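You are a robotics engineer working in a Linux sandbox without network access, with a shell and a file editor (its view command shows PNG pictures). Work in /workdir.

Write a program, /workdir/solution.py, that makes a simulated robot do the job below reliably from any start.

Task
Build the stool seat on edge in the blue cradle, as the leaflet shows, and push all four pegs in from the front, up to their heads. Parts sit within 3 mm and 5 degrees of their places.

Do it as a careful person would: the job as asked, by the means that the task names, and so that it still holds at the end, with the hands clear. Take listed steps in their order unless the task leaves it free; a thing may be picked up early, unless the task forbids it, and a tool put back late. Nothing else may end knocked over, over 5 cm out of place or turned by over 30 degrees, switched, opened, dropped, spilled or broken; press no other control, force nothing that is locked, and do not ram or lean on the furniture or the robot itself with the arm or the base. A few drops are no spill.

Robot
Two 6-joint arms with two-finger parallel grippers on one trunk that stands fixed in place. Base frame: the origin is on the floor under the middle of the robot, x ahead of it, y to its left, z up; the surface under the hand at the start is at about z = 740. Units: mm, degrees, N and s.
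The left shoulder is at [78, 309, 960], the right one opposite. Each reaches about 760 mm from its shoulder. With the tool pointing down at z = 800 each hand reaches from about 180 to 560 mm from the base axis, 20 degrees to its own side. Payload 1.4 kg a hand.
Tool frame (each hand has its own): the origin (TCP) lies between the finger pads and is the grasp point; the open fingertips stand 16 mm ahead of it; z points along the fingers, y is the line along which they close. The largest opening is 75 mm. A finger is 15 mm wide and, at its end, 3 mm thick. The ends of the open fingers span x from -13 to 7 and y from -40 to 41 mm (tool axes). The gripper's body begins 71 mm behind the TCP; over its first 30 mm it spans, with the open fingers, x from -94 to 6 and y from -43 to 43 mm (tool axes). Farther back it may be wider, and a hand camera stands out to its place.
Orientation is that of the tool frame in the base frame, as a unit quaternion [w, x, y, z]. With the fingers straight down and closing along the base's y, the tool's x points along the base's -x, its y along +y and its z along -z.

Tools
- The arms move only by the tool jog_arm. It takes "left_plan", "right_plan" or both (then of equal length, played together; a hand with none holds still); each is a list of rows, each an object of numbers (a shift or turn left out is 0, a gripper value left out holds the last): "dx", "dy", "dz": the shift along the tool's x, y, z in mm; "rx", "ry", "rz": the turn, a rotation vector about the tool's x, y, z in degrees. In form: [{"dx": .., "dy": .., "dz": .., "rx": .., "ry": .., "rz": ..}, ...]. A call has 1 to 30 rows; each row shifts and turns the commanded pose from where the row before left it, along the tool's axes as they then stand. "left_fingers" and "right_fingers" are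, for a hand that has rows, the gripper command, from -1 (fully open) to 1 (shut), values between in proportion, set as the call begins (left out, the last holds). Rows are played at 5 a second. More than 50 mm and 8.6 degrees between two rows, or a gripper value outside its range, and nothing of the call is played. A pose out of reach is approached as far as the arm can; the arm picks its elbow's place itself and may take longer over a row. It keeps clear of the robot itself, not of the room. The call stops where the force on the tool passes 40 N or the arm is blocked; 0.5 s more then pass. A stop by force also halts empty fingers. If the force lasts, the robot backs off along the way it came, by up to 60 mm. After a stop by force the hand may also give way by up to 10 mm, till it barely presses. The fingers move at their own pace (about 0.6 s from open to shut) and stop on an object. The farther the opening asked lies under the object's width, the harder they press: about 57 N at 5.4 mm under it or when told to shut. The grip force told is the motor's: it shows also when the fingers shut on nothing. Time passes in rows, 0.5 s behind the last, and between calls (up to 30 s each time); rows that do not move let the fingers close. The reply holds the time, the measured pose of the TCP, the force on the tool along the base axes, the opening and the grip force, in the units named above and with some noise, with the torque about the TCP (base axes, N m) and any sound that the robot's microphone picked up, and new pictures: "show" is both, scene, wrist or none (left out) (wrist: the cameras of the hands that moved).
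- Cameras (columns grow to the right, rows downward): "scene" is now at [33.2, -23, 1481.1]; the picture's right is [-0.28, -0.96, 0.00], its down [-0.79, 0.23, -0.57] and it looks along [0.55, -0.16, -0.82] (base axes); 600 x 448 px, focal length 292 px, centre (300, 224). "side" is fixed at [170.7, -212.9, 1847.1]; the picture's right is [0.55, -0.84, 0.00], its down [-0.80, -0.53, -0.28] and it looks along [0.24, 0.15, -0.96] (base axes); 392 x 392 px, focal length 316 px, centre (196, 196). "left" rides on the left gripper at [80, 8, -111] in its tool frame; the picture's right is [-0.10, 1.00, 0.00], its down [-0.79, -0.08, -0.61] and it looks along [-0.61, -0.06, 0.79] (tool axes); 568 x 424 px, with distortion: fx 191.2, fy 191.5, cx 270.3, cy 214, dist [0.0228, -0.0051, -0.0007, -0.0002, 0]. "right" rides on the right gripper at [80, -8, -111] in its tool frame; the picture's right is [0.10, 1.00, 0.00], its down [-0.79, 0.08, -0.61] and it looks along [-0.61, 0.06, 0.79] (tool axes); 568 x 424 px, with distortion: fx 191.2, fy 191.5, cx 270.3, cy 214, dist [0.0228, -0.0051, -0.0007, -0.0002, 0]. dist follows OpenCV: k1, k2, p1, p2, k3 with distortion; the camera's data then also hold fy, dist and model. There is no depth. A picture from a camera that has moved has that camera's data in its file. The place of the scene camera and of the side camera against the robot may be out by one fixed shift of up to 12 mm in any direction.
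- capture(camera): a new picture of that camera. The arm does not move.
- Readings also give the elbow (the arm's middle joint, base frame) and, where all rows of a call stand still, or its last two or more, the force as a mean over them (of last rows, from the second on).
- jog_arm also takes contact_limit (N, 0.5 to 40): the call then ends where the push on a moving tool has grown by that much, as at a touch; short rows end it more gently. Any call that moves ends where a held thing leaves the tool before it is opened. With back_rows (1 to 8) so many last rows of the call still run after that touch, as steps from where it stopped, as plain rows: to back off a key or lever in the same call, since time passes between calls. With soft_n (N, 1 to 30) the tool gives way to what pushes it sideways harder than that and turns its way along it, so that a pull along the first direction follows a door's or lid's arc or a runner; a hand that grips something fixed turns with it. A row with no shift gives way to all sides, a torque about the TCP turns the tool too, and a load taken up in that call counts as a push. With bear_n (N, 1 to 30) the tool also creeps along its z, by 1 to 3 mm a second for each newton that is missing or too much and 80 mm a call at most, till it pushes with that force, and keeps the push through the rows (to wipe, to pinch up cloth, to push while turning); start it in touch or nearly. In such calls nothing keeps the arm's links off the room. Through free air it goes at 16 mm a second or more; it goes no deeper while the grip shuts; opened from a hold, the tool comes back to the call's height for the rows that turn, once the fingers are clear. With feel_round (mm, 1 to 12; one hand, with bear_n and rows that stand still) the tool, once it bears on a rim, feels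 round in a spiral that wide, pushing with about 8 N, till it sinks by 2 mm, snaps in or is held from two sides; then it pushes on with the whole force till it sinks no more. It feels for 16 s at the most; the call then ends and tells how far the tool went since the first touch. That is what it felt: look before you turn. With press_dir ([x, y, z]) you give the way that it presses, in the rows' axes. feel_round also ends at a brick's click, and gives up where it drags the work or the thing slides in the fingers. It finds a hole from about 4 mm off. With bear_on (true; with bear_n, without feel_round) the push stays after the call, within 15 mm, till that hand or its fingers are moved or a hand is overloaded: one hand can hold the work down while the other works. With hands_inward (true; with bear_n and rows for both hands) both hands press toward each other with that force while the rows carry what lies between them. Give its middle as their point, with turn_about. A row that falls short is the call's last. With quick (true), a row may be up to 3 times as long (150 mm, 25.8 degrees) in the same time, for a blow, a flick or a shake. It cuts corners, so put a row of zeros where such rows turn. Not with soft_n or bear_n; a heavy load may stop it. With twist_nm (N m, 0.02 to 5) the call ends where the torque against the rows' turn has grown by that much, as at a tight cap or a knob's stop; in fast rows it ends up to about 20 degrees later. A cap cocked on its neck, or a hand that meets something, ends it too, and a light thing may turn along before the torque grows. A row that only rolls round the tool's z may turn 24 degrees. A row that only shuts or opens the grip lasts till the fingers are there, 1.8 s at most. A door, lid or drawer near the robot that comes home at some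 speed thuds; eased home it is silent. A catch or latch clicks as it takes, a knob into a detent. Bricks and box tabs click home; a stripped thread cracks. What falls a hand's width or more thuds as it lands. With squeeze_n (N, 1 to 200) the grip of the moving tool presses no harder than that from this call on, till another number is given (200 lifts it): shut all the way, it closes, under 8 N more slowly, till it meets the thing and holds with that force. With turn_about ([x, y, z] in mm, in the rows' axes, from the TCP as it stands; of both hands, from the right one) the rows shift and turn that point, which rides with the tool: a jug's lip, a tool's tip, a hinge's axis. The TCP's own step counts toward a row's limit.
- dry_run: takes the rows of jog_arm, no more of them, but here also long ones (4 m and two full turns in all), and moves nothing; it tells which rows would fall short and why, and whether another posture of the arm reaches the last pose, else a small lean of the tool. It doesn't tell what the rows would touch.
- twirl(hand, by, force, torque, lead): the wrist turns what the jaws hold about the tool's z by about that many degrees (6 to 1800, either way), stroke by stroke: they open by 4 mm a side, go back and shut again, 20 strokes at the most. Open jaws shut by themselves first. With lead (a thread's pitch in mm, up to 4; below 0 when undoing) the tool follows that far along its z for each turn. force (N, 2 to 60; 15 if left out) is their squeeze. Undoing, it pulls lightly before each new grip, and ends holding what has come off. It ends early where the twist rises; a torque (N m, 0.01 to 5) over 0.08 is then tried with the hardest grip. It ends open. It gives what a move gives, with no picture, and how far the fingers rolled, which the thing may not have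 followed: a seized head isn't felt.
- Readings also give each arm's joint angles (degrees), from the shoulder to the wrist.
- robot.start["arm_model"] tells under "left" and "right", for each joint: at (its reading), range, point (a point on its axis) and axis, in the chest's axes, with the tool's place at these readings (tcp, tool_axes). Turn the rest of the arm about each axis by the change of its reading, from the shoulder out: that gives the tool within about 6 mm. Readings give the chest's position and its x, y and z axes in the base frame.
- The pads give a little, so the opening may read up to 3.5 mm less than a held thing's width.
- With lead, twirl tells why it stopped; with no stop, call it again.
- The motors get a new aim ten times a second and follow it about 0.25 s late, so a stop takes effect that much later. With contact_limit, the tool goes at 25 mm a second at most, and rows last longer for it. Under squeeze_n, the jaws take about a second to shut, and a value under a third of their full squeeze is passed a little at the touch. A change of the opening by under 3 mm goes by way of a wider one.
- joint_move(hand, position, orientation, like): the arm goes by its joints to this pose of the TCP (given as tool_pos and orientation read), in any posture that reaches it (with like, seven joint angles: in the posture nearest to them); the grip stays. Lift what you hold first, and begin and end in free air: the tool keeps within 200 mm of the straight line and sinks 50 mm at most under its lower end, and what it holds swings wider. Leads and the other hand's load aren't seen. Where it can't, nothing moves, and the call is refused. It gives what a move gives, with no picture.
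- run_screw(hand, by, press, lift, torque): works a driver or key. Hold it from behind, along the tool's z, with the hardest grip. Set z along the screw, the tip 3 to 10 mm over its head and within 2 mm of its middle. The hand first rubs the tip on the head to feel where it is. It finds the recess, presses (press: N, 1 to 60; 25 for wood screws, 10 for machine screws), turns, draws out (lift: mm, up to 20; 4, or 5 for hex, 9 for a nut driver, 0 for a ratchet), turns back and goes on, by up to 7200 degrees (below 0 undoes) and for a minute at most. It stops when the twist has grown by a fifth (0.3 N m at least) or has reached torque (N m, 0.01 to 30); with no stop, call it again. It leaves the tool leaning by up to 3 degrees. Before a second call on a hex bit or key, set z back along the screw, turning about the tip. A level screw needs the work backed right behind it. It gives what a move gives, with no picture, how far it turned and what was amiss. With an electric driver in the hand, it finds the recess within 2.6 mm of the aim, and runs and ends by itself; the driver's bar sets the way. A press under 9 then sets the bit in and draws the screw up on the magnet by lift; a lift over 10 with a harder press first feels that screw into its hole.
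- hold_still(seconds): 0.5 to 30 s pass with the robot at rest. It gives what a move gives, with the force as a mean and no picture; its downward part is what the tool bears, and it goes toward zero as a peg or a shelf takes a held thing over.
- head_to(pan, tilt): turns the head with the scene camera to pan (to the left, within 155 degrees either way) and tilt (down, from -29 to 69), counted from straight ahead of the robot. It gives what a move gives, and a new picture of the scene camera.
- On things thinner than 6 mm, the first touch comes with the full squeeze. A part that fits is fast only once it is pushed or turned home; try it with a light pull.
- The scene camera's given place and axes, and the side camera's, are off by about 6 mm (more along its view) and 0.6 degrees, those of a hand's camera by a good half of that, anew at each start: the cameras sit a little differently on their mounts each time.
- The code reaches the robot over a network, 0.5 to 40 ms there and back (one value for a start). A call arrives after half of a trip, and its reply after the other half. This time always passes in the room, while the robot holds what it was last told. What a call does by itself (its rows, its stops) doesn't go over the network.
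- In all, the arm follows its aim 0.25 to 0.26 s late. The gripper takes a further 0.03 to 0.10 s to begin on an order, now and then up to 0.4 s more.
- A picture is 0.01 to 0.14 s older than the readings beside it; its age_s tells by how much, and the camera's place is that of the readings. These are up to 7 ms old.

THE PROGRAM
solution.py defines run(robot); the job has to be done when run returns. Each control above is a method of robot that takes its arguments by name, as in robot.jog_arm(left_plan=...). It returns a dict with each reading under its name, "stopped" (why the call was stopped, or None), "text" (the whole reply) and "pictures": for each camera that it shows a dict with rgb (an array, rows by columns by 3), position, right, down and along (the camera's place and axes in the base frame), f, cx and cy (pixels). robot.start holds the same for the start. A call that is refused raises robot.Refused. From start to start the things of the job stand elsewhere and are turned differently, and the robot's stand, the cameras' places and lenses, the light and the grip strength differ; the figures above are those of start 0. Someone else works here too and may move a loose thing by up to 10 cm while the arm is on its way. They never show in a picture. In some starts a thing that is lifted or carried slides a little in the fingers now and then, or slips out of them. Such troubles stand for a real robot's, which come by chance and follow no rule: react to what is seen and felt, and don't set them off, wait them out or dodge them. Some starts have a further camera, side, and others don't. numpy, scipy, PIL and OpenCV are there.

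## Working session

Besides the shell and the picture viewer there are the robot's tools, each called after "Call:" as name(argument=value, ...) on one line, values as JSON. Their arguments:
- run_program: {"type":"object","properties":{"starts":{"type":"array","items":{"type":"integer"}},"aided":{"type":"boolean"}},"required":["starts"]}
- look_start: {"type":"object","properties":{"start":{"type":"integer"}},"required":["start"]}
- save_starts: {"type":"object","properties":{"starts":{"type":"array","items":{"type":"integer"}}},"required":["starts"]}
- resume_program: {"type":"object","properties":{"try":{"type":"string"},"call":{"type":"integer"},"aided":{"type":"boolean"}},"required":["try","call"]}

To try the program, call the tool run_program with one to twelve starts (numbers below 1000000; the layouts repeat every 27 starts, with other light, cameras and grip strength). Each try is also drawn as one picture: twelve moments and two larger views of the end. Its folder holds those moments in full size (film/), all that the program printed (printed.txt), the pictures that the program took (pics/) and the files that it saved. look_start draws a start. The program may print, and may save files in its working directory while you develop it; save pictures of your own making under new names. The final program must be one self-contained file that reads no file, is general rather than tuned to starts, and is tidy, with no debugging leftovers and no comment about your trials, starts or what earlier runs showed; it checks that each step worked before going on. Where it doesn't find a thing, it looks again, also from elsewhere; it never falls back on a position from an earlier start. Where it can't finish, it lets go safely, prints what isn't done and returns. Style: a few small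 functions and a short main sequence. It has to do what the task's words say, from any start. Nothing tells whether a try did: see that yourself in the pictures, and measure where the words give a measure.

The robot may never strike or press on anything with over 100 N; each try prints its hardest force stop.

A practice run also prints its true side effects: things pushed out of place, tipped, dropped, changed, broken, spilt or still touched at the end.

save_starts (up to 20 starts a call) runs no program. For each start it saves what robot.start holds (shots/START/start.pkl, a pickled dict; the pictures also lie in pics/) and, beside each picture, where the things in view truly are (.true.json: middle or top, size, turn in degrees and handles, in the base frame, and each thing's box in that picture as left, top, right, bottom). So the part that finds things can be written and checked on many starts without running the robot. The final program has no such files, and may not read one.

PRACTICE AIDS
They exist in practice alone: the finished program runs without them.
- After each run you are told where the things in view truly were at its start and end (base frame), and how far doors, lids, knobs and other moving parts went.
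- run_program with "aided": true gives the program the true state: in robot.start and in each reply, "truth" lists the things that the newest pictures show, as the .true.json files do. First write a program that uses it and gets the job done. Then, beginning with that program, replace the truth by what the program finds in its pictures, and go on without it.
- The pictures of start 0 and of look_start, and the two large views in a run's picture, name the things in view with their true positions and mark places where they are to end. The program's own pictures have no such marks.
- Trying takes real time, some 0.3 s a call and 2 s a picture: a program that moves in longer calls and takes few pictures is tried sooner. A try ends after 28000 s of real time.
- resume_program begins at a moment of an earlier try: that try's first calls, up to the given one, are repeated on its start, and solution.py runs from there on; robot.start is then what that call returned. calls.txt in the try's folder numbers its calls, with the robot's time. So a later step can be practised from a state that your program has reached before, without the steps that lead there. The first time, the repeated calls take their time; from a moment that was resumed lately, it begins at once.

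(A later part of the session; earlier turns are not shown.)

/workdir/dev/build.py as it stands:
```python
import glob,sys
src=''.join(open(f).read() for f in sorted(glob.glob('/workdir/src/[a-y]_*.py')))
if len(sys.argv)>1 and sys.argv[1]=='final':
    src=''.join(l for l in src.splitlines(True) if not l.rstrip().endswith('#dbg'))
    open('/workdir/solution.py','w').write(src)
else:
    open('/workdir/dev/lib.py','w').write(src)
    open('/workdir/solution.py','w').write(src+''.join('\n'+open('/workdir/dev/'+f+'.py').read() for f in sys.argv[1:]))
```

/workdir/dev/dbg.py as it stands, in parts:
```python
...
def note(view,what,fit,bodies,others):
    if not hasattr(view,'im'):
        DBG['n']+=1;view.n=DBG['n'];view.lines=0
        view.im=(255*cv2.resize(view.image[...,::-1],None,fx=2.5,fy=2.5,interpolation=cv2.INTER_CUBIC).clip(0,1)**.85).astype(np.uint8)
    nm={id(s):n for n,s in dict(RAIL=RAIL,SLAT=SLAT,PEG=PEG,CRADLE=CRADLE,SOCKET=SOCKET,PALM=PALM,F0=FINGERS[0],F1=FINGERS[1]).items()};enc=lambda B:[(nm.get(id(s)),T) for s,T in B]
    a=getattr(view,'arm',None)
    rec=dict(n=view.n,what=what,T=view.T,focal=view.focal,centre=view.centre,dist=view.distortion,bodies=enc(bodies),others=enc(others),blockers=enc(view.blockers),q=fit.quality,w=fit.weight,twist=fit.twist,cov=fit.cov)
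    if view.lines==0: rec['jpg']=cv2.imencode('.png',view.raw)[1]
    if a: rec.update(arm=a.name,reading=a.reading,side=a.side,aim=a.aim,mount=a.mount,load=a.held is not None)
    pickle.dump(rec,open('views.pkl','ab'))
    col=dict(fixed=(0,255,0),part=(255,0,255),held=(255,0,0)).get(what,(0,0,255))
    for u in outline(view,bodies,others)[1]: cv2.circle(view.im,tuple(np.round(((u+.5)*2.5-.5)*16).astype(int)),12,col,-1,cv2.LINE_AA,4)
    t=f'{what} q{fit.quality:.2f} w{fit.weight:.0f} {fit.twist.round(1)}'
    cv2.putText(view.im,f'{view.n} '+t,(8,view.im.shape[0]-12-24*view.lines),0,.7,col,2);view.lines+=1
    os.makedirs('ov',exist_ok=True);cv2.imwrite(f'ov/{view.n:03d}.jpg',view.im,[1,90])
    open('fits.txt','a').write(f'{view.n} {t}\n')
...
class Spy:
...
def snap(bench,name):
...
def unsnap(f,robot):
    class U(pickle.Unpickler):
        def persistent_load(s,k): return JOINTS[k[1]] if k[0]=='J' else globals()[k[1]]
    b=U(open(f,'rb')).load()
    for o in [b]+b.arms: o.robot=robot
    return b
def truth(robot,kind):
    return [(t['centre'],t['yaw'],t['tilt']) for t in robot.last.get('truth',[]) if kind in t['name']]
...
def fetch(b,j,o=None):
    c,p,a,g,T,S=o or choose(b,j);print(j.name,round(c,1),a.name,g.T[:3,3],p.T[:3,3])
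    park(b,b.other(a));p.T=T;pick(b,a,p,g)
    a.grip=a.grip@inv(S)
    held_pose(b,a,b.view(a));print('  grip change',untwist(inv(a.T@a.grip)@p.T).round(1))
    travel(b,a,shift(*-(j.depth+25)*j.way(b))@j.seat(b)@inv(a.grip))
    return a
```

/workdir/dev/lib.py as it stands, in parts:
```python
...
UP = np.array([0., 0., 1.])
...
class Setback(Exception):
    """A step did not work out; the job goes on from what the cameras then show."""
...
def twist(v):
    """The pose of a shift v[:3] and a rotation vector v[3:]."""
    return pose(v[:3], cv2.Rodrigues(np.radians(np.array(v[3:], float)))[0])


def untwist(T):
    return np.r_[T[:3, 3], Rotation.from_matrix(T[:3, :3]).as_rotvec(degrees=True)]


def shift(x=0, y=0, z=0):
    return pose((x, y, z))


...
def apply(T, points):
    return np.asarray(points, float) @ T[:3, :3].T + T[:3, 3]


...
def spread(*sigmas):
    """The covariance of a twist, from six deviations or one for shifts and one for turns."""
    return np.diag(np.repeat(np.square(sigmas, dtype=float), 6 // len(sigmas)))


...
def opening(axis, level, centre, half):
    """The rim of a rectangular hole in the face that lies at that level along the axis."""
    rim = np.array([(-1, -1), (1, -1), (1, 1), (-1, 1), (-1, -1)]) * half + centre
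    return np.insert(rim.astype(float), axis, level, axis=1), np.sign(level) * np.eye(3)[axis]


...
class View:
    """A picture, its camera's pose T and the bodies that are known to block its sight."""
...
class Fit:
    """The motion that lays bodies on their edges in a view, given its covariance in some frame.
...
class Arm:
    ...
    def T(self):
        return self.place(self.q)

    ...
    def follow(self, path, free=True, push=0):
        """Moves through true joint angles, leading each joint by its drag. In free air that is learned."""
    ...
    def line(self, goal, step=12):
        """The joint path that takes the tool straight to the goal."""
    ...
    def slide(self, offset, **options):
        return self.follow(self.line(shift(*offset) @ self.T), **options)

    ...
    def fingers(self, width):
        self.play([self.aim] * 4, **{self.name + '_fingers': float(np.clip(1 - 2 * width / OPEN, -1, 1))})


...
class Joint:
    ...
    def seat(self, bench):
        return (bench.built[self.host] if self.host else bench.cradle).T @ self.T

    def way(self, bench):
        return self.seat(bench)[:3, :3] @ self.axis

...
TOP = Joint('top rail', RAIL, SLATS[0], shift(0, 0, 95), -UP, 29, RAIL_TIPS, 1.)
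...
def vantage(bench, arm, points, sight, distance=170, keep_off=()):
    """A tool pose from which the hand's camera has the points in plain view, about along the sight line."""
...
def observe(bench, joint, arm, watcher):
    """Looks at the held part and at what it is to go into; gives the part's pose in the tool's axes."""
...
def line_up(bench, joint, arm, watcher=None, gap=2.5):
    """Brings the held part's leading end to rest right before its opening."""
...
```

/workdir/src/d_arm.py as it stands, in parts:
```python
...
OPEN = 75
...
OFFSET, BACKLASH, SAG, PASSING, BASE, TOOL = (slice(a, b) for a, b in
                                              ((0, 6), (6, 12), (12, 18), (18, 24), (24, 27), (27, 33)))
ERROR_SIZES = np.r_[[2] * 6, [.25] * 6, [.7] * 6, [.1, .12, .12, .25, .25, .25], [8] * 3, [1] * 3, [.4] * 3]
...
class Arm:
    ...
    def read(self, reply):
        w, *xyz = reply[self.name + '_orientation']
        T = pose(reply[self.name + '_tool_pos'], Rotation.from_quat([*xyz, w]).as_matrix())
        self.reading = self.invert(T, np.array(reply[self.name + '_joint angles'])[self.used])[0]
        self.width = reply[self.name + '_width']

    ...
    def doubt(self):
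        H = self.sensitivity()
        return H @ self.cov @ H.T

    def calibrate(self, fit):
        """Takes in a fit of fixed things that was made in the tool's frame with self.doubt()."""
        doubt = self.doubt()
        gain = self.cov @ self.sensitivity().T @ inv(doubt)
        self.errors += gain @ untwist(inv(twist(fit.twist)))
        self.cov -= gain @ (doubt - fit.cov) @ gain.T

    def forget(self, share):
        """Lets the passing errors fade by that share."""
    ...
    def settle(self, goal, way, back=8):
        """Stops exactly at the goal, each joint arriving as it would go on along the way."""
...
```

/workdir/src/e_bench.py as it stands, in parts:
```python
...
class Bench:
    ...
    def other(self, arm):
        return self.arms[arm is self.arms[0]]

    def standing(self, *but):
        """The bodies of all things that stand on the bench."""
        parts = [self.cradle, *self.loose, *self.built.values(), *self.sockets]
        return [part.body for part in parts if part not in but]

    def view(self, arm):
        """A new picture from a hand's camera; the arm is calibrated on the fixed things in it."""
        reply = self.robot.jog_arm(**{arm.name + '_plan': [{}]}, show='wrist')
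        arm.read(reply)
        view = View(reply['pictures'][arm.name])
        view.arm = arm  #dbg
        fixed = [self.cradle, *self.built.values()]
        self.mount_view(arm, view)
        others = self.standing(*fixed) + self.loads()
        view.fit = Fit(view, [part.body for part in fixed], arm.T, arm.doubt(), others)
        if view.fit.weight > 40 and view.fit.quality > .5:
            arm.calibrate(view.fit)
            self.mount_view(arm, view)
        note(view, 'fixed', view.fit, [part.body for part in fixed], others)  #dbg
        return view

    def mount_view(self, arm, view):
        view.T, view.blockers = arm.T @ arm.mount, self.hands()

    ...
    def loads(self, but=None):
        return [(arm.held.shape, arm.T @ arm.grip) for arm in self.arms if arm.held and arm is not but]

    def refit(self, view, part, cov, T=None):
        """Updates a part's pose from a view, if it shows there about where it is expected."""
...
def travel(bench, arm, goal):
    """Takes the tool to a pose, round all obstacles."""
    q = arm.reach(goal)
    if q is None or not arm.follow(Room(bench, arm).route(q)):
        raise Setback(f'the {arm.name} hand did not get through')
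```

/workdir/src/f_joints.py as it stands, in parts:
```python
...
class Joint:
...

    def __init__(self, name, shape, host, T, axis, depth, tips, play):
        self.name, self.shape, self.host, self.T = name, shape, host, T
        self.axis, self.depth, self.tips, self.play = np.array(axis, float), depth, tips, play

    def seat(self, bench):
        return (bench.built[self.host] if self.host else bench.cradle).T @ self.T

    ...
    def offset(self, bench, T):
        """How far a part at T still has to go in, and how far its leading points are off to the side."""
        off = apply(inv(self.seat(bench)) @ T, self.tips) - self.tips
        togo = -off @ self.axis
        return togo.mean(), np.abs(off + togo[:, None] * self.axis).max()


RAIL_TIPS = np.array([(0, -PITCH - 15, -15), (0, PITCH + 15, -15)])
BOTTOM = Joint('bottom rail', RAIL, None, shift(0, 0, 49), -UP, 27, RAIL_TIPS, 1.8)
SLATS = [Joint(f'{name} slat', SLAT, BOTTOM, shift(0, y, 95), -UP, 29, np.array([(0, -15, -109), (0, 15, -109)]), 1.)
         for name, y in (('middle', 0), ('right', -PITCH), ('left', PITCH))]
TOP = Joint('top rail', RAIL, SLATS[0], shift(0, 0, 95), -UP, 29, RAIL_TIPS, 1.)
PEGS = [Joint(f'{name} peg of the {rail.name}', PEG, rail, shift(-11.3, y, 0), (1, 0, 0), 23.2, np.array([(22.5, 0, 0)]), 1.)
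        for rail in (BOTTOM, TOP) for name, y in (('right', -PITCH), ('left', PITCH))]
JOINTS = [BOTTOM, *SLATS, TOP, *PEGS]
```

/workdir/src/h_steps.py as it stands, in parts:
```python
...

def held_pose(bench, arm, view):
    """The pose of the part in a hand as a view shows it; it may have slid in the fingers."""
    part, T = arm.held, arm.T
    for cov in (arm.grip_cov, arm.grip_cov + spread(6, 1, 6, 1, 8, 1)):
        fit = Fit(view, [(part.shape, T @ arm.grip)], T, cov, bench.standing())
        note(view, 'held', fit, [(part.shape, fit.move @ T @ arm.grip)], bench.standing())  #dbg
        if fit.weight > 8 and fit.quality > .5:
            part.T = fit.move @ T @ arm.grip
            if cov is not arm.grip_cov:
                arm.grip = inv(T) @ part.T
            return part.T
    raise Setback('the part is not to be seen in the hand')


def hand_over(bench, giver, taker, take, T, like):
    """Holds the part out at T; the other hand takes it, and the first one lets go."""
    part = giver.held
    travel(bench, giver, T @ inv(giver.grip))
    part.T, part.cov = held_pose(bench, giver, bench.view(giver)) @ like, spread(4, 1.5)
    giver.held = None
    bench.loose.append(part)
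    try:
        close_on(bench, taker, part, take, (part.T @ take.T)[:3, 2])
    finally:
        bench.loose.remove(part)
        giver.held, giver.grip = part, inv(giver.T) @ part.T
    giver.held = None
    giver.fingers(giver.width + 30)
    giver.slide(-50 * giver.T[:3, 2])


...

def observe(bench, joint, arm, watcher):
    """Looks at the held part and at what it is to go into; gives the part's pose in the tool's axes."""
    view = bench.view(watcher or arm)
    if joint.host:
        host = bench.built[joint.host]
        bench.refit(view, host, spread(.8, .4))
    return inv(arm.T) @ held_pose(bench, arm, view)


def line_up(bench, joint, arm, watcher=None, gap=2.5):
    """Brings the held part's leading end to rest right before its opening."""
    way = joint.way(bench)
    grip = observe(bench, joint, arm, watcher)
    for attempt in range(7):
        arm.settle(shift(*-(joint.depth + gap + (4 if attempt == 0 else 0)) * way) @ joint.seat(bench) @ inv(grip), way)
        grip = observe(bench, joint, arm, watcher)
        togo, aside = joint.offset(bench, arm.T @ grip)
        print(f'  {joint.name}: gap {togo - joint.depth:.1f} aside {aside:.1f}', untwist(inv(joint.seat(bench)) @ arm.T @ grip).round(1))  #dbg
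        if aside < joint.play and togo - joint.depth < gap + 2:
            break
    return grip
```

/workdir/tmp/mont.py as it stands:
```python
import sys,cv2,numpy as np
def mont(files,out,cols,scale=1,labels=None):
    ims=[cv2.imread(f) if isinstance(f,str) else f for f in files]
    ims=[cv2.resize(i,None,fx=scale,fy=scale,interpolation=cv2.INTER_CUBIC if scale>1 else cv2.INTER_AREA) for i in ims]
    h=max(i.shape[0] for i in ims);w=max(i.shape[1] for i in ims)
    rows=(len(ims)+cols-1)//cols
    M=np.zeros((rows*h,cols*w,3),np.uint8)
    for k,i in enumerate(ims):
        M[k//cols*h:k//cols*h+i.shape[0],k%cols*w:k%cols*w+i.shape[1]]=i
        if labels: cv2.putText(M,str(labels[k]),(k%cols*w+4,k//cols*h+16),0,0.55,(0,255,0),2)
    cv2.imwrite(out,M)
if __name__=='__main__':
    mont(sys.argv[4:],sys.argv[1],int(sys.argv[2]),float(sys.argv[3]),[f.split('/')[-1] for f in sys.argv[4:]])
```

Call:
resume_program(try="012_start1", call=142, aided=true)

```text
start 1: the program ran to its end; ended at 342 s after 37 calls; force stops 0; side effects: seat rail is still touched; picture: runs/013_start1/film.png
truly, at the start (base frame, mm): seat slat middle [431.0, 316.0, 859.0], turned -83.0 degrees; seat slat middle [511.0, 326.0, 859.0], turned -83.0 degrees; seat slat middle [590.0, 335.0, 859.0], turned -83.0 degrees; mortised rail middle [481.0, -316.0, 764.0], turned -13.0 degrees; square peg middle [474.0, 211.0, 756.0], turned -83.0 degrees; square peg middle [448.0, -237.0, 756.0], turned -103.0 degrees; mortised rail middle [514.0, -384.0, 764.0], turned -22.0 degrees; square peg middle [573.0, 222.0, 756.0], turned -83.0 degrees; square peg middle [546.0, -258.0, 756.0], turned -103.0 degrees; seat cradle middle [507.0, -20.0, 770.0], turned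 -90.0 degrees; parts board middle [482.0, -311.0, 744.0], turned -103.0 degrees; parts board middle [516.0, 281.0, 759.0], turned -83.0 degrees
truly, at the end (base frame, mm): seat slat middle [507.0, -20.0, 884.0], turned -90.0 degrees; seat slat middle [508.0, -93.0, 884.0], turned -90.0 degrees; seat slat middle [508.0, 52.0, 884.0], turned -90.0 degrees; mortised rail middle [506.0, -15.0, 1033.0], turned 91.0 degrees; square peg middle [474.0, 211.0, 756.0], turned -83.0 degrees; square peg middle [448.0, -237.0, 756.0], turned -103.0 degrees; mortised rail middle [508.0, -20.0, 789.0], turned 90.0 degrees; square peg middle [573.0, 222.0, 756.0], turned -83.0 degrees; square peg middle [546.0, -258.0, 756.0], turned -103.0 degrees; seat cradle middle [507.0, -20.0, 770.0], turned -90.0 degrees; seat leaflet middle [788.0, -52.0, 873.0], turned -93.0 degrees; parts board middle [482.0, -311.0, 744.0], turned -103.0 degrees; parts board middle [515.0, 281.0, 759.0], turned -83.0 degrees
3.529072152931178 [  -0.    -55.      5.   -116.4   116.4    20.53] [ -0.   -20.     3.   -90.73  90.73  52.38] [[  0.63  -0.39  -0.67 405.94]
 [  0.08   0.9   -0.44 -33.99]
 [  0.77   0.22   0.6  994.95]
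 [  0.     0.     0.     1.  ]]
  miss [-1.2  2.3  1.2 -0.2  0.1  0.2]
  miss [ 1.4 -0.7 -0.1  0.   0.3  0. ]
  grip change [ 0.   0.6 -0.4  0.2  0.   0. ]
SNAP picked call 13
  miss [-2.6  1.6  1.7 -0.2 -0.6  0.4]
  miss [-0.7  0.8  1.4 -0.2 -0.1 -0. ]
  grip change [ 0.5 -0.5 -0.2 -0.  -0.3  0.3]
[[ -0.33   0.11   0.94 434.37]
 [  0.15   0.99  -0.06 -25.13]
 [ -0.93   0.12  -0.34 989.65]
 [  0.     0.     0.     1.  ]]
SNAP top call 35
[-0.   5.4 55.3  0.3  0.8  1.2] [([506.0, -15.0, 1033.0], 91.0, 0), ([508.0, -20.0, 789.0], 90.0, 0)]
[-1.5  5.3 53.9 -0.   0.3  1.2] [([506.0, -15.0, 1033.0], 91.0, 0), ([508.0, -20.0, 789.0], 90.0, 0)]
```

```bash
cd /workdir && grep -v '^  ' runs/013_start1/fits.txt; ls runs/013_start1/ov; cd runs/013_start1/ov; python3 ../../../tmp/mont.py /workdir/tmp/m.png 2 .55 $(ls | tail -7 | sed -n '1p;3p;6p;7p')
```

```text
1 fixed q0.65 w622 [ 4.7  4.2 -2.  -1.   0.2  0.2]
1 part q0.89 w191 [ 1.8 -0.3  1.9 -0.8 -0.6  0.1]
2 fixed q0.62 w559 [ 0.7  2.3 -1.1 -0.8  0.2 -0.1]
2 part q0.88 w211 [-0.2 -0.5  0.1 -0.  -0.3 -0.2]
3 fixed q0.54 w457 [-0.   1.1 -0.7 -0.4  0.  -0.2]
3 part q0.77 w199 [ 0.  -0.7 -0.2  0.  -0.1 -0.2]
4 fixed q0.52 w457 [ 0.4  0.6 -0.3 -0.1  0.1 -0. ]
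4 part q0.78 w195 [ 0.2 -0.1  0.3 -0.  -0.1 -0. ]
5 fixed q0.63 w589 [-0.5  1.7 -0.7 -0.5 -0.3 -0.3]
5 held q0.83 w185 [-0.4 -0.1  0.7 -0.  -0.2 -0. ]
6 fixed q0.62 w687 [ 0.8 -1.9  0.9 -0.6 -0.3  0.5]
6 held q0.80 w184 [-0.5 -0.   0.7 -0.4 -0.1  0.1]
7 fixed q0.65 w611 [ 4.2 -1.9  0.9  0.2  0.8  0.2]
7 part q0.62 w100 [ 4.1  3.9 -0.8  0.5  0.6  0.3]
8 fixed q0.65 w654 [ 0.8 -1.6  0.5  0.4  0.1  0.2]
8 part q0.76 w67 [ 0.7 -1.2  0.5 -0.2 -0.2  0.1]
9 fixed q0.67 w693 [ 0.8  0.5  0.5 -0.1  0.1  0. ]
9 part q0.82 w70 [ 0.2 -1.4  0.7 -0.2 -0.3  0. ]
10 fixed q0.65 w721 [ 0.2 -0.   0.2 -0.   0.  -0. ]
10 part q0.86 w70 [ 0.1 -0.6  0.2 -0.  -0.1 -0.2]
11 fixed q0.63 w723 [ 0.1 -0.   0.1 -0.  -0.   0. ]
11 held q0.81 w70 [-0.   0.4  0.5 -0.4 -0.   0.1]
12 fixed q0.57 w122 [-1.8 -0.1  1.9  0.4 -0.3  0.7]
12 part q0.69 w62 [-0.   0.1 -0.   0.  -0.1 -0.2]
12 held q0.80 w70 [-0.2  0.  -0.3  0.3 -0.2 -0. ]
13 fixed q0.68 w566 [-1.3  0.3 -1.5  0.5 -0.4 -0.1]
13 part q0.82 w154 [ 0.1  0.   0.1 -0.   0.2  0. ]
13 held q0.89 w160 [ 1.1 -0.8  0.3  0.2 -0.5  0.2]
001.jpg
002.jpg
003.jpg
004.jpg
005.jpg
006.jpg
007.jpg
008.jpg
009.jpg
010.jpg
011.jpg
012.jpg
013.jpg
```

View /workdir/tmp/m.png

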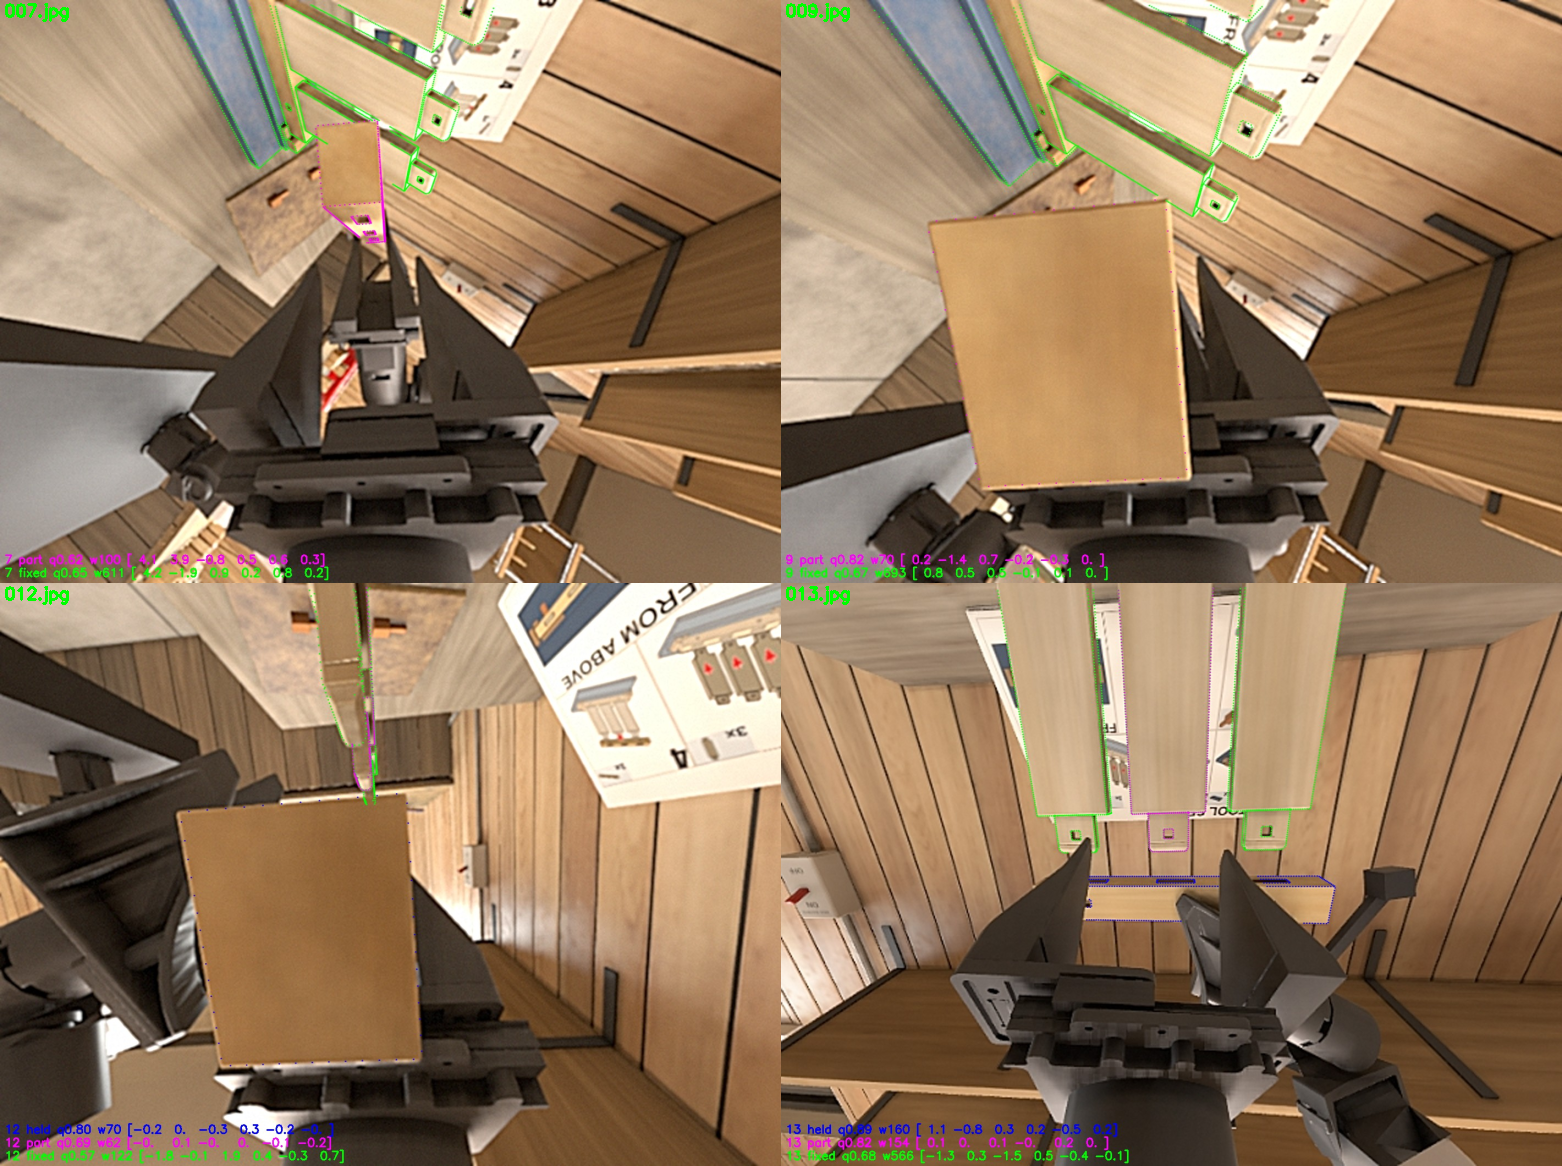

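```bash
cd /workdir && tail -2 runs/013_start1/calls.txt; cat > dev/x4.py <<'E'
def run(robot):
    robot=Spy(robot);b=unsnap('/workdir/runs/013_start1/snap_top.pkl',robot)
    j=TOP;L,R=b.arms;a=L
    grip=line_up(b,j,a,R);way=j.way(b)
    snap(b,'lined')
    for d in(6,6,8,10,6):
        a.follow(a.line(shift(*d*way)@a.T,3),free=False)
        grip=observe(b,j,a,R);print('push',untwist(inv(j.seat(b))@a.T@grip).round(1),robot.last[a.name+'_ft_force'],truth(robot,'rail')[0])
    a.fingers(a.width+14);p=a.held;a.held=None;a.slide(60*UP)
    b.built[j]=p;b.refit(b.view(R),p,spread(1,1,6,2,1,1),j.seat(b));print('seat',untwist(inv(j.seat(b))@p.T),truth(robot,'rail'))
    snap(b,'railed')
E
python3 dev/build.py dbg x4
```

```text
178 341.2 s jog_arm
179 342.1 s jog_arm
```

Call:
resume_program(try="013_start1", call=177, aided=true)

```text
start 1: the program ran to its end; ended at 372 s after 22 calls; force stops 0; side effects: none; picture: runs/014_start1/film.png
truly, at the start (base frame, mm): seat slat middle [431.0, 316.0, 859.0], turned -83.0 degrees; seat slat middle [511.0, 326.0, 859.0], turned -83.0 degrees; seat slat middle [590.0, 335.0, 859.0], turned -83.0 degrees; mortised rail middle [481.0, -316.0, 764.0], turned -13.0 degrees; square peg middle [474.0, 211.0, 756.0], turned -83.0 degrees; square peg middle [448.0, -237.0, 756.0], turned -103.0 degrees; mortised rail middle [514.0, -384.0, 764.0], turned -22.0 degrees; square peg middle [573.0, 222.0, 756.0], turned -83.0 degrees; square peg middle [546.0, -258.0, 756.0], turned -103.0 degrees; seat cradle middle [507.0, -20.0, 770.0], turned -90.0 degrees; parts board middle [482.0, -311.0, 744.0], turned -103.0 degrees; parts board middle [516.0, 281.0, 759.0], turned -83.0 degrees
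truly, at the end (base frame, mm): seat slat middle [508.0, -20.0, 884.0], turned -90.0 degrees; seat slat middle [508.0, -93.0, 884.0], turned -90.0 degrees; seat slat middle [508.0, 52.0, 884.0], turned -90.0 degrees; mortised rail middle [508.0, -21.0, 979.0], turned 90.0 degrees; square peg middle [474.0, 211.0, 756.0], turned -83.0 degrees; square peg middle [448.0, -237.0, 756.0], turned -103.0 degrees; mortised rail middle [508.0, -20.0, 789.0], turned 90.0 degrees; square peg middle [573.0, 222.0, 756.0], turned -83.0 degrees; square peg middle [546.0, -258.0, 756.0], turned -103.0 degrees; seat cradle middle [507.0, -20.0, 770.0], turned -90.0 degrees; seat leaflet middle [788.0, -52.0, 873.0], turned -93.0 degrees; parts board middle [482.0, -311.0, 744.0], turned -103.0 degrees; parts board middle [515.0, 281.0, 759.0], turned -83.0 degrees
  top rail: gap 1.0 aside 3.2 [-2.4 -0.7 30.  -0.1 -0.1 -0.5]
  top rail: gap 2.5 aside 1.5 [-0.   1.3 31.5  0.5  0.3  0.2]
  top rail: gap -2.1 aside 1.4 [-0.7  0.4 26.9  0.3  0.5  0.3]
  top rail: gap 4.0 aside 0.9 [ 0.6  0.3 33.  -0.1 -0.3 -0.1]
SNAP lined call 9
push [-0.1  0.3 24.7 -0.2 -0.1 -0.1] [13.5, -3.2, 2.0] ([509.0, -20.0, 1002.0], 90.0, 0)
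push [-0.4  0.5 15.8 -0.1  0.1 -0.3] [14.0, -3.5, 2.2] ([509.0, -20.0, 994.0], 90.0, 0)
push [-0.4  0.4  5.1 -0.2 -0.1 -0.2] [12.6, -3.6, 1.5] ([509.0, -20.0, 984.0], 90.0, 0)
push [-0.1  0.4  1.4 -0.5 -0.8 -0.4] [10.2, -2.1, 2.2] ([509.0, -20.0, 980.0], 90.0, 1)
push [-0.6  0.3  2.1 -1.1 -1.4 -0.3] [11.9, -3.6, 2.6] ([509.0, -20.0, 981.0], 90.0, 2)
seat [-1.46 -0.09 -0.16 -0.06 -0.67  0.13] [([508.0, -21.0, 979.0], 90.0, 0), ([508.0, -20.0, 789.0], 90.0, 0)]
SNAP railed call 22
```

```bash
cd /workdir && python3 - <<'E'
s=open('src/e_bench.py').read()
a=s.index("    def view(self, arm):");b=s.index("    def mount_view")
s=s[:a]+'''    def view(self, arm, near=()):
        """A new picture from a hand's camera. The arm is calibrated on the fixed things, last on those near."""
        reply = self.robot.jog_arm(**{arm.name + '_plan': [{}]}, show='wrist')
        arm.read(reply)
        view = View(reply['pictures'][arm.name])
        view.arm = arm  #dbg
        self.mount_view(arm, view)
        for parts, guesses in (([self.cradle, *self.built.values()], 200), (near, 20))[:1 + bool(near)]:
            fit = Fit(view, [part.body for part in parts], arm.T, arm.doubt(), self.standing(*parts) + self.loads(), guesses)
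            if fit.weight > 40 and fit.quality > .5:
                arm.calibrate(fit)
                self.mount_view(arm, view)
            note(view, 'fixed' if guesses > 20 else 'near', fit, [part.body for part in parts], self.standing(*parts) + self.loads())  #dbg
        return view

'''+s[b:]
open('src/e_bench.py','w').write(s)
s=open('src/d_arm.py').read()
s=s.replace('''        self.cov -= gain @ (doubt - fit.cov) @ gain.T
''','''        self.cov -= gain @ (doubt - fit.cov) @ gain.T
        self.cov[PASSING, PASSING] += np.diag(ERROR_SIZES[PASSING] ** 2) / 2
''')
open('src/d_arm.py','w').write(s)
s=open('src/h_steps.py').read()
a=s.index("def held_pose");b=s.index("def hand_over")
s=s[:a]+'''def track_load(bench, arm, view, doubt=0):
    """Corrects the pose of the part in a hand by a view; it may have slid in the fingers."""
    part, T = arm.held, arm.T
    for slip in (spread(.4, .2, .4, .4, .7, .3), spread(6, 1, 6, 2, 8, 2)):
        fit = Fit(view, [(part.shape, T @ arm.grip)], T, arm.grip_cov + slip + doubt, bench.standing())
        note(view, 'held', fit, [(part.shape, fit.move @ T @ arm.grip)], bench.standing())  #dbg
        if fit.weight > 8 and fit.quality > .5:
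            arm.grip, arm.grip_cov = twist(fit.twist) @ arm.grip, fit.cov
            return True
    return False


'''+s[b:]
a=s.index("def observe");
s=s[:a]+'''def observe(bench, joint, arm, watcher):
    """Looks at the held part and at what it is to go into; gives how far it has to go, and how far it is off."""
    near = [bench.built[host] for host in joint.hosts]
    seen = track_load(bench, arm, bench.view(arm, near))
    print('     own', untwist(inv(joint.seat(bench)) @ arm.T @ arm.grip).round(1), np.round(joint.offset(bench, arm.T @ arm.grip), 1))  #dbg
    if watcher:
        seen |= track_load(bench, arm, bench.view(watcher, near), arm.doubt() / 2)
        print('     oth', untwist(inv(joint.seat(bench)) @ arm.T @ arm.grip).round(1), np.round(joint.offset(bench, arm.T @ arm.grip), 1))  #dbg
    if not seen:
        raise Setback('the part is not to be seen in the hand')
    return joint.offset(bench, arm.T @ arm.grip)


def line_up(bench, joint, arm, watcher=None, gap=3):
    """Brings the held part's leading end to rest right before its opening."""
    way = joint.way(bench)
    observe(bench, joint, arm, watcher)
    for attempt in range(7):
        arm.settle(shift(*-(joint.depth + gap + (4 if attempt == 0 else 0)) * way) @ joint.seat(bench) @ inv(arm.grip), way)
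        togo, aside = observe(bench, joint, arm, watcher)
        if aside < joint.play and togo - joint.depth < gap + 3:
            break
'''
s=s.replace("    part.T, part.cov = held_pose(bench, giver, bench.view(giver)) @ like, spread(4, 1.5)\n","    track_load(bench, giver, bench.view(giver))\n    part.T, part.cov = giver.T @ giver.grip @ like, spread(4, 1.5)\n")
open('src/h_steps.py','w').write(s)
s=open('src/f_joints.py').read()
s=s.replace("shape, host, T, axis","shape, hosts, T, axis").replace("self.host, self.T = name, shape, host, T","self.hosts, self.T = name, shape, hosts, T").replace("(bench.built[self.host] if self.host else bench.cradle)","(bench.built[self.hosts[0]] if self.hosts else bench.cradle)")
s=s.replace("RAIL, None,","RAIL, [],").replace("SLAT, BOTTOM,","SLAT, [BOTTOM],").replace("RAIL, SLATS[0],","RAIL, SLATS,").replace("PEG, rail, shift","PEG, [rail], shift")
open('src/f_joints.py','w').write(s)
s=open('dev/dbg.py').read()
s=s.replace("held_pose(b,a,b.view(a));print('  grip change',untwist(inv(a.T@a.grip)@p.T).round(1))","g=a.grip;track_load(b,a,b.view(a));print('  grip change',untwist(inv(g)@a.grip).round(1))")
s=s.replace("    col=dict(","    if what=='near': bodies=bodies[:0] or bodies\n    col=dict(")
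open('dev/dbg.py','w').write(s)
E
tail -1 runs/014_start1/calls.txt
cat > dev/x5.py <<'E'
def run(robot):
    robot=Spy(robot);b=unsnap('/workdir/runs/014_start1/snap_railed.pkl',robot)
    b.built[BOTTOM].T=shift(508,-20,789)
    for j in JOINTS[1:5]: b.built[j].T=j.seat(b)
    j=PEGS[1];a=fetch(b,j);w=b.other(a);seat=j.seat(b)
    side=np.sign((w.pivots[0]-seat[:3,3])@seat[:3,1])
    V=vantage(b,w,apply(a.T@a.grip,[(5,0,0),(20,0,0),(45,0,0)]),seat[:3,0]*.6-side*seat[:3,1]-.5*UP,160);print(V)
    w.fingers(OPEN);travel(b,w,V)
    snap(b,'peg')
    line_up(b,j,a,w);way=j.way(b)
    snap(b,'lined')
    for d in(6,6,8,10,6):
        a.follow(a.line(shift(*d*way)@a.T,3),free=False)
        observe(b,j,a,w);print('push',robot.last[a.name+'_ft_force'],[t for t in truth(robot,'peg') if t[0][2]>770])
    snap(b,'pushed')
E
python3 dev/build.py dbg x5
```

```text
199 372.1 s jog_arm
```

Call:
resume_program(try="014_start1", call=199, aided=true)

```text
start 1: the program ran to its end; ended at 463 s after 56 calls; force stops 0; side effects: seat peg is still touched; seat rail is still touched; seat slat is still touched; picture: runs/015_start1/film.png
truly, at the start (base frame, mm): seat slat middle [431.0, 316.0, 859.0], turned -83.0 degrees; seat slat middle [511.0, 326.0, 859.0], turned -83.0 degrees; seat slat middle [590.0, 335.0, 859.0], turned -83.0 degrees; mortised rail middle [481.0, -316.0, 764.0], turned -13.0 degrees; square peg middle [474.0, 211.0, 756.0], turned -83.0 degrees; square peg middle [448.0, -237.0, 756.0], turned -103.0 degrees; mortised rail middle [514.0, -384.0, 764.0], turned -22.0 degrees; square peg middle [573.0, 222.0, 756.0], turned -83.0 degrees; square peg middle [546.0, -258.0, 756.0], turned -103.0 degrees; seat cradle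 middle [507.0, -20.0, 770.0], turned -90.0 degrees; parts board middle [482.0, -311.0, 744.0], turned -103.0 degrees; parts board middle [516.0, 281.0, 759.0], turned -83.0 degrees
truly, at the end (base frame, mm): seat slat middle [510.0, -20.0, 884.0], turned -90.0 degrees; seat slat middle [510.0, -93.0, 884.0], turned -90.0 degrees; seat slat middle [511.0, 51.0, 884.0], turned -90.0 degrees; mortised rail middle [513.0, -21.0, 979.0], turned 90.0 degrees; square peg middle [492.0, 52.0, 789.0], turned -92.0 degrees; square peg middle [448.0, -237.0, 756.0], turned -103.0 degrees; mortised rail middle [508.0, -20.0, 789.0], turned 90.0 degrees; square peg middle [573.0, 222.0, 756.0], turned -83.0 degrees; square peg middle [546.0, -258.0, 756.0], turned -103.0 degrees; seat cradle middle [507.0, -20.0, 770.0], turned -90.0 degrees; parts board middle [515.0, 281.0, 759.0], turned -83.0 degrees; parts board middle [482.0, -311.0, 744.0], turned -103.0 degrees; seat leaflet middle [788.0, -52.0, 873.0], turned -93.0 degrees
left peg of the bottom rail 0.7 left [-22.    0.    9.5] [474. 211. 756.]
  miss [-4.9  1.   3.1 -0.8 -1.2  0.3]
  miss [-2.4 -0.9 -0.3  0.1 -0.3 -0.2]
  miss [-3.1 -1.   0.5 -0.3 -0.5 -0. ]
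  grip change [-1.5 -0.3 -2.  -0.8 -0.1 -0. ]
[[ -0.83  -0.48   0.28 410.95]
 [ -0.05   0.57   0.82 -72.  ]
 [ -0.55   0.67  -0.5  823.32]
 [  0.     0.     0.     1.  ]]
SNAP peg call 18
     own [-50.4  -5.4  -0.7  -0.6   0.6  -0.3] [50.4  5.6]
     oth [-51.3  -5.1   2.3  -0.7   3.8   0.6] [51.4  4.9]
     own [-30.9   2.1  -2.7   0.4   0.9   0.2] [31.   3.1]
     oth [-31.1   2.2  -2.4   0.3   0.8   0.1] [31.1  2.7]
     own [-27.4  -0.8  -1.1   0.2  -0.1  -0.2] [27.4  1.1]
     oth [-27.5  -0.8  -1.    0.1  -0.1  -0.1] [27.5  1. ]
     own [-23.6  -0.4   1.6  -0.1   0.   -0. ] [23.6  1.5]
     oth [-23.7  -0.5   1.6  -0.2   0.   -0.1] [23.7  1.6]
     own [-26.8  -1.5   0.4   0.1   0.2  -0. ] [26.8  1.6]
     oth [-26.8  -1.4   0.4   0.1   0.1   0.2] [26.8  1.4]
     own [-27.3   0.8  -1.7   0.3  -0.1   0.1] [27.3  1.7]
     oth [-26.9   0.7  -1.6   0.2  -0.3   0.2] [26.9  1.5]
     own [-24.7  -2.7   1.4  -0.2   0.2  -0.3] [24.7  2.8]
     oth [-24.4  -2.8   1.4  -0.3  -0.1  -0.3] [24.4  2.9]
     own [-25.9   1.4  -0.1   0.    0.1  -0.2] [25.9  1.3]
     oth [-25.8   1.4  -0.1   0.   -0.1  -0. ] [25.8  1.4]
SNAP lined call 41
     own [-21.1   1.9   0.3  -0.    0.2   0.2] [21.1  2. ]
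     oth [-21.1   1.9   0.2  -0.1   0.1   0.2] [21.1  1.9]
push [-6.5, 3.6, 2.0] [([475.0, 53.0, 789.0], -92.0, 91)]
     own [-16.7   1.3  -0.1  -0.    0.4   0. ] [16.7  1.3]
     oth [-16.7   1.4   0.3  -0.1   0.2   0.2] [16.7  1.4]
push [-6.4, 4.8, 3.3] [([480.0, 52.0, 789.0], -92.0, 91)]
     own [-9.2  0.9  0.   0.1 -0.2  0. ] [9.2 0.9]
     oth [-9.3  0.9  0.   0.1 -0.1 -0.1] [9.3 0.9]
push [-7.1, 4.0, 2.4] [([487.0, 52.0, 789.0], -92.0, 91)]
     own [-4.2  0.6  0.1  0.7  0.4 -0.3] [4.2 0.5]
     oth [-4.2  0.6  0.1  0.7  0.3 -0.2] [4.2 0.6]
push [-10.2, 4.2, 6.3] [([492.0, 52.0, 789.0], -92.0, 90)]
     own [-5.1  0.2  0.7  0.9  1.1 -0.4] [5.1 0.3]
     oth [-4.8  0.1  0.4  0.9  1.1 -0.3] [4.8 0.1]
push [-11.4, 5.2, 5.4] [([492.0, 52.0, 789.0], -92.0, 90)]
SNAP pushed call 56
```

```bash
cd /workdir && sed -n 1,200p runs/015_start1/fits.txt | cut -c1-150 | grep -v call | head -120; cd runs/015_start1/ov; python3 ../../../tmp/mont.py /workdir/tmp/m.png 2 .55 004.jpg 008.jpg 021.jpg 022.jpg
```

```text
     r e=[ 0.02 -0.16 -0.01  0.27  0.13  0.18] side=[-1 -1 -1  1 -1 -1] run=[90.1  5.2 24.6 81.6 50.6 64.6] -> [-1.1  0.7  0.9]
     l e=[-0.4  -2.58  0.37 -0.65 -0.66  0.02] side=[ 1 -1  1 -1  1  1] run=[ 3.4 29.  84.1 64.  72.1 68.5] -> [ 4.3 -0.4 16.3]
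1 fixed q0.55 w905 [ 0.7 -0.6 -0.8  0.1  0.4 -0.3]
1 part q0.80 w49 [ 3.5 -1.  -2.3 -0.8 -1.6  0. ]
     l e=[ 0.04  1.47  0.18 -0.99 -0.03  0.14] side=[ 1  1  1 -1  1  1] run=[ 0.3 12.7  3.8 15.1  0.3  0.2] -> [-2.1  0.2 -8.3]
2 fixed q0.47 w614 [-0.9 -0.7 -0.3  0.3  0.1 -0.1]
2 part q0.71 w36 [ 1.2 -1.2  2.9 -0.  -0.1  0. ]
     l e=[-0.07  0.06 -0.32 -0.86  0.26 -0.3 ] side=[ 1  1  1 -1  1  1] run=[0.8 7.  0.8 8.6 0.8 0.8] -> [ 5.1 -0.1  3.2]
3 fixed q0.55 w435 [ 0.3 -2.1 -0.8  0.8  0.2 -0.3]
3 part q0.49 w34 [ 0.2  0.3  1.4 -0.1 -0.1  0. ]
     l e=[-0.01 -0.18 -0.02 -0.17  0.17  0.17] side=[ 1  1  1 -1  1  1] run=[0.8 1.8 0.8 1.9 0.8 0.8] -> [1.3 0.  1.7]
4 fixed q0.53 w461 [ 0.4  0.  -0.2  0.   0.1 -0.2]
4 part q0.57 w32 [ 0.3  0.1 -0.   0.  -0.1  0.1]
     l e=[ 0.22  0.02 -0.4  -0.09  0.53  0.11] side=[ 1  1  1 -1  1  1] run=[0.8 1.9 0.8 1.9 0.8 0.8] -> [ 2.9 -1.1  2.1]
5 fixed q0.55 w440 [ 0.2 -0.5 -0.2  0.1  0.   0. ]
5 part q0.54 w32 [ 0.4 -0.2  0.2 -0.  -0.1  0.1]
     l e=[ 0.15  0.38 -0.99  0.98  0.06  0.06] side=[ 1 -1 -1  1  1  1] run=[ 0.   9.9  1.  10.9  0.   0. ] -> [ 2.2 -1.7  0.2]
6 fixed q0.53 w618 [-1.5 -1.7 -1.1  0.7 -0.  -0.3]
6 held q0.60 w28 [ 2.5 -0.2  0.3  0.5 -0.1 -0.5]
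     l e=[ 0.17  0.52 -1.42  1.39  0.01  0.  ] side=[-1  1 -1  1 -1  1] run=[ 3.  11.5 14.7  3.6  7.9  1.3] -> [ 1.6 -3.1  0.7]
     r e=[ 0.02  0.07 -0.42 -0.43 -0.1  -0.83] side=[-1  1 -1 -1 -1 -1] run=[  5.2  25.6   3.4 105.1  45.3   0.2] -> [3.6 1.  1.8]
7 fixed q0.60 w712 [-3.3  0.1  1.  -0.2 -0.5  0.1]
7 near q0.73 w107 [-0.6  0.3  0.  -0.1 -0.1  0. ]
7 held q0.59 w28 [ 0.8  0.  -0.2 -0.1 -0.6  0.1]
8 fixed q0.62 w607 [-2.5  0.7  1.6 -0.2 -0.1  0.3]
8 near q0.75 w71 [ 0.1  0.4  0.  -0.1  0.  -0.1]
8 held q0.40 w26 [ 0.8  0.2 -0.3 -0.1  0.4  0.1]
8 held q0.78 w23 [-2.7  0.1 -3.  -0.5  3.2 -0.7]
     l e=[-0.15  0.12 -0.08  0.52 -0.42  0.09] side=[-1  1 -1  1 -1 -1] run=[1.6 2.2 1.6 0.8 0.8 4. ] -> [-1.1  0.9 -1.9]
9 fixed q0.60 w746 [-1.3 -0.3  0.3  0.2  0.  -0. ]
9 near q0.79 w126 [-0.4 -0.4 -0.5  0.1 -0.   0.1]
9 held q0.80 w34 [-0.1  0.1  0.1 -0.1  0.5  0.1]
10 fixed q0.63 w596 [-0.5  0.2  0.  -0.1  0.1  0.2]
10 near q0.77 w67 [-0.   0.3  0.  -0.1  0.  -0.1]
10 held q0.78 w21 [-0.1  0.1 -0.3  0.1 -0.1 -0. ]
     l e=[ 0.12 -0.05  0.08  0.1  -0.13 -0.02] side=[-1  1 -1  1 -1 -1] run=[0.8 0.9 1.6 0.8 0.8 0.8] -> [-1.2 -0.7 -0.3]
11 fixed q0.61 w764 [-0.3  0.4  0.5  0.   0.2 -0. ]
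11 near q0.82 w139 [-0.6 -0.2 -0.8  0.  -0.   0.2]
11 held q0.81 w34 [ 0.2  0.   0.1 -0.2  0.   0.1]
12 fixed q0.64 w594 [-0.  -0.2 -0.3  0.2  0.1  0.4]
12 near q0.78 w67 [-0.1  0.3 -0.  -0.1  0.  -0.1]
12 held q0.72 w21 [ 0.   0.1 -0.1  0.  -0.  -0.1]
     l e=[-0.21 -0.03 -0.13 -0.36 -0.18 -0.2 ] side=[-1  1 -1  1 -1 -1] run=[0.8 0.9 1.6 0.8 0.8 0.8] -> [ 2.4 -0.2  1.5]
13 fixed q0.58 w792 [ 0.2 -0.   0.4  0.1  0.1 -0.1]
13 near q0.82 w131 [-0.5  0.3 -0.3 -0.1 -0.1  0.1]
13 held q0.81 w34 [ 0.   0.1  0.1 -0.1  0.4  0.1]
14 fixed q0.65 w591 [-0.1 -0.3 -0.1  0.1  0.1  0.2]
14 near q0.77 w66 [-0.2  0.3 -0.  -0.1 -0.  -0.1]
14 held q0.75 w21 [-0.   0.  -0.1  0.1 -0.   0. ]
     l e=[ 0.27  0.03 -0.2   0.35  0.3   0.25] side=[-1  1 -1  1 -1 -1] run=[0.8 0.9 1.6 0.8 0.8 0.8] -> [-0.7 -1.3  0.3]
15 fixed q0.61 w775 [-0.2 -0.   0.9 -0.1  0.1 -0.2]
15 near q0.78 w140 [-0.6 -0.1 -0.8  0.  -0.   0.2]
15 held q0.81 w29 [ 0.  -0.1 -0.   0.   0.3  0.1]
16 fixed q0.65 w595 [ 0.2 -0.1  0.   0.   0.1  0.2]
16 near q0.77 w67 [-0.2  0.3 -0.  -0.1 -0.  -0.1]
16 held q0.65 w21 [ 0.   0.1 -0.  -0.2 -0.1 -0.1]
     l e=[0.06 0.12 0.08 0.12 0.08 0.11] side=[-1  1 -1  1 -1 -1] run=[0.8 0.9 1.6 0.8 0.8 0.8] -> [-1.2  0.5 -1.5]
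17 fixed q0.63 w764 [-0.2 -0.   0.5  0.   0.1 -0.1]
17 near q0.82 w139 [-0.6 -0.3 -0.6  0.  -0.1  0.2]
17 held q0.76 w34 [ 0.1 -0.1 -0.  -0.1 -0.3  0.1]
18 fixed q0.66 w601 [ 0.2  0.1 -0.1 -0.   0.1  0.2]
18 near q0.76 w69 [-0.2  0.3  0.  -0.1 -0.  -0.1]
18 held q0.75 w21 [-0.2 -0.1  0.2 -0.  -0.2 -0.1]
     l e=[ 0.06  0.17 -0.38 -0.23  0.14 -0.01] side=[-1  1 -1  1 -1 -1] run=[0.8 0.9 1.6 0.8 0.8 0.8] -> [ 2.1 -1.9  1.3]
19 fixed q0.61 w788 [ 0.2  0.3  0.7 -0.   0.1 -0.2]
19 near q0.74 w142 [-1.   0.4 -0.  -0.2 -0.2  0. ]
19 held q0.80 w29 [0.  0.  0.1 0.  0.5 0. ]
20 fixed q0.65 w595 [ 0.1 -0.3  0.   0.1  0.   0.1]
20 near q0.77 w69 [-0.3  0.2  0.  -0.  -0.  -0. ]
20 held q0.70 w21 [-0.1 -0.1  0.2  0.1 -0.3 -0. ]
     l e=[-0.2  -0.16  0.37 -0.4  -0.34 -0.35] side=[-1  1 -1  1 -1 -1] run=[0.8 0.9 1.6 0.8 0.8 0.8] -> [-0.1  1.2 -0.1]
21 fixed q0.58 w771 [ 0.4 -0.5  0.   0.1 -0.   0. ]
21 near q0.75 w134 [-0.9  0.4 -0.  -0.2 -0.1  0. ]
21 held q0.79 w33 [ 0.   0.2  0.1 -0.1 -0.   0.1]
22 fixed q0.66 w606 [ 0.4 -0.1 -0.2  0.   0.1  0.1]
22 near q0.77 w69 [-0.3  0.3 -0.1 -0.1 -0.  -0. ]
22 held q0.66 w21 [ 0.   0.   0.1 -0.2 -0.2 -0.1]
     l e=[ 0.14 -0.28  0.34 -0.03 -0.01  0.16] side=[-1  1 -1  1 -1 -1] run=[0.6 0.7 1.2 0.3 0.4 0.5] -> [-1.7 -0.2  0.4]
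23 fixed q0.59 w778 [-1.4 -0.   0.8  0.1  0.   0.1]
23 near q0.77 w151 [-0.6 -0.4 -0.8  0.1 -0.   0.2]
23 held q0.81 w29 [-0.1 -0.1 -0.1  0.   0.4  0. ]
24 fixed q0.65 w596 [ 0.3 -0.3  0.2  0.2  0.1  0. ]
24 near q0.77 w68 [-0.3  0.2 -0.1 -0.1 -0.  -0.1]
24 held q0.70 w20 [ 0.2  0.   0.   0.1 -0.1 -0. ]
     l e=[ 0.18 -0.13  0.25 -0.02  0.11  0.16] side=[-1  1 -1  1 -1 -1] run=[0.6 0.7 1.2 0.3 0.4 0.5] -> [-1.6 -0.3 -0.1]
25 fixed q0.59 w797 [-1.4  0.2  0.7  0.1 -0.  -0. ]
25 near q0.77 w156 [-0.7 -0.3 -0.9  0.1 -0.   0.2]
25 held q0.81 w29 [-0.1 -0.1 -0.1  0.   0.3  0.1]
26 fixed q0.65 w596 [ 0.1 -0.2  0.1  0.1  0.   0.1]
26 near q0.78 w67 [-0.3  0.2  0.  -0.1 -0.  -0.1]
26 held q0.64 w18 [-0.2  0.1 -0.3 -0.1 -0.2 -0.1]
     l e=[-0.02  0.03 -0.18  0.4  -0.23  0.15] side=[-1  1 -1  1 -1 -1] run=[0.7 0.9 1.7 0.5 0.5 0.6] -> [-0.4 -0.4 -0.4]
27 fixed q0.57 w807 [-1.2 -0.   0.7  0.1  0.   0.1]
27 near q0.75 w170 [-0.7 -0.1 -0.9  0.1 -0.   0.2]
27 held q0.62 w34 [ 0.3 -0.1  0.  -0.2 -0.6  0.2]
28 fixed q0.62 w599 [ 0.4 -0.2 -0.   0.1  0.1  0.1]
28 near q0.78 w70 [-0.4  0.2 -0.  -0.1 -0.  -0. ]
28 held q0.64 w16 [ 0.1  0.1 -0.1  0.1  0.   0. ]
     l e=[ 0.4  -0.37  0.24  1.    0.12  0.08] side=[-1  1 -1  1 -1 -1] run=[0.9 1.2 2.2 0.7 0.6 0.7] -> [-4.8 -0.2 -0.4]
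29 fixed q0.56 w811 [-1.   0.   1.   0.1 -0.2  0. ]
29 near q0.76 w175 [-0.7 -0.2 -1.   0.1  0.   0.2]
29 held q0.72 w33 [-0.1 -0.1 -0.1 -0.  -0.2  0. ]
30 fixed q0.61 w594 [ 0.3 -0.  -0.  -0.1  0.1  0. ]
30 near q0.74 w67 [-0.4  0.2 -0.1 -0.1 -0.1  0. ]
30 held q0.60 w14 [ 0.   0.   0.  -0.1 -0.1 -0.1]
     l e=[ 0.49 -0.59  0.42  1.15  0.29  0.5 ] side=[-1  1 -1  1 -1 -1] run=[0.5 0.7 1.3 0.4 0.3 0.4] -> [-5.8 -0.1  0.3]
31 fixed q0.53 w814 [-0.9  0.2  1.2 -0.  -0.2  0. ]
31 near q0.66 w182 [-1.1 -0.1 -0.2 -0.  -0.2  0.1]
31 held q0.75 w33 [-0.1 -0.1 -0.   0.  -0.2 -0.1]
32 fixed q0.59 w595 [ 0.2 -0.3  0.2  0.   0.1  0.1]
32 near q0.75 w72 [-0.4  0.3 -0.1 -0.1 -0.1 -0. ]
32 held q0.63 w15 [ 0.  -0.1  0.4 -0.1 -0.  -0. ]
```

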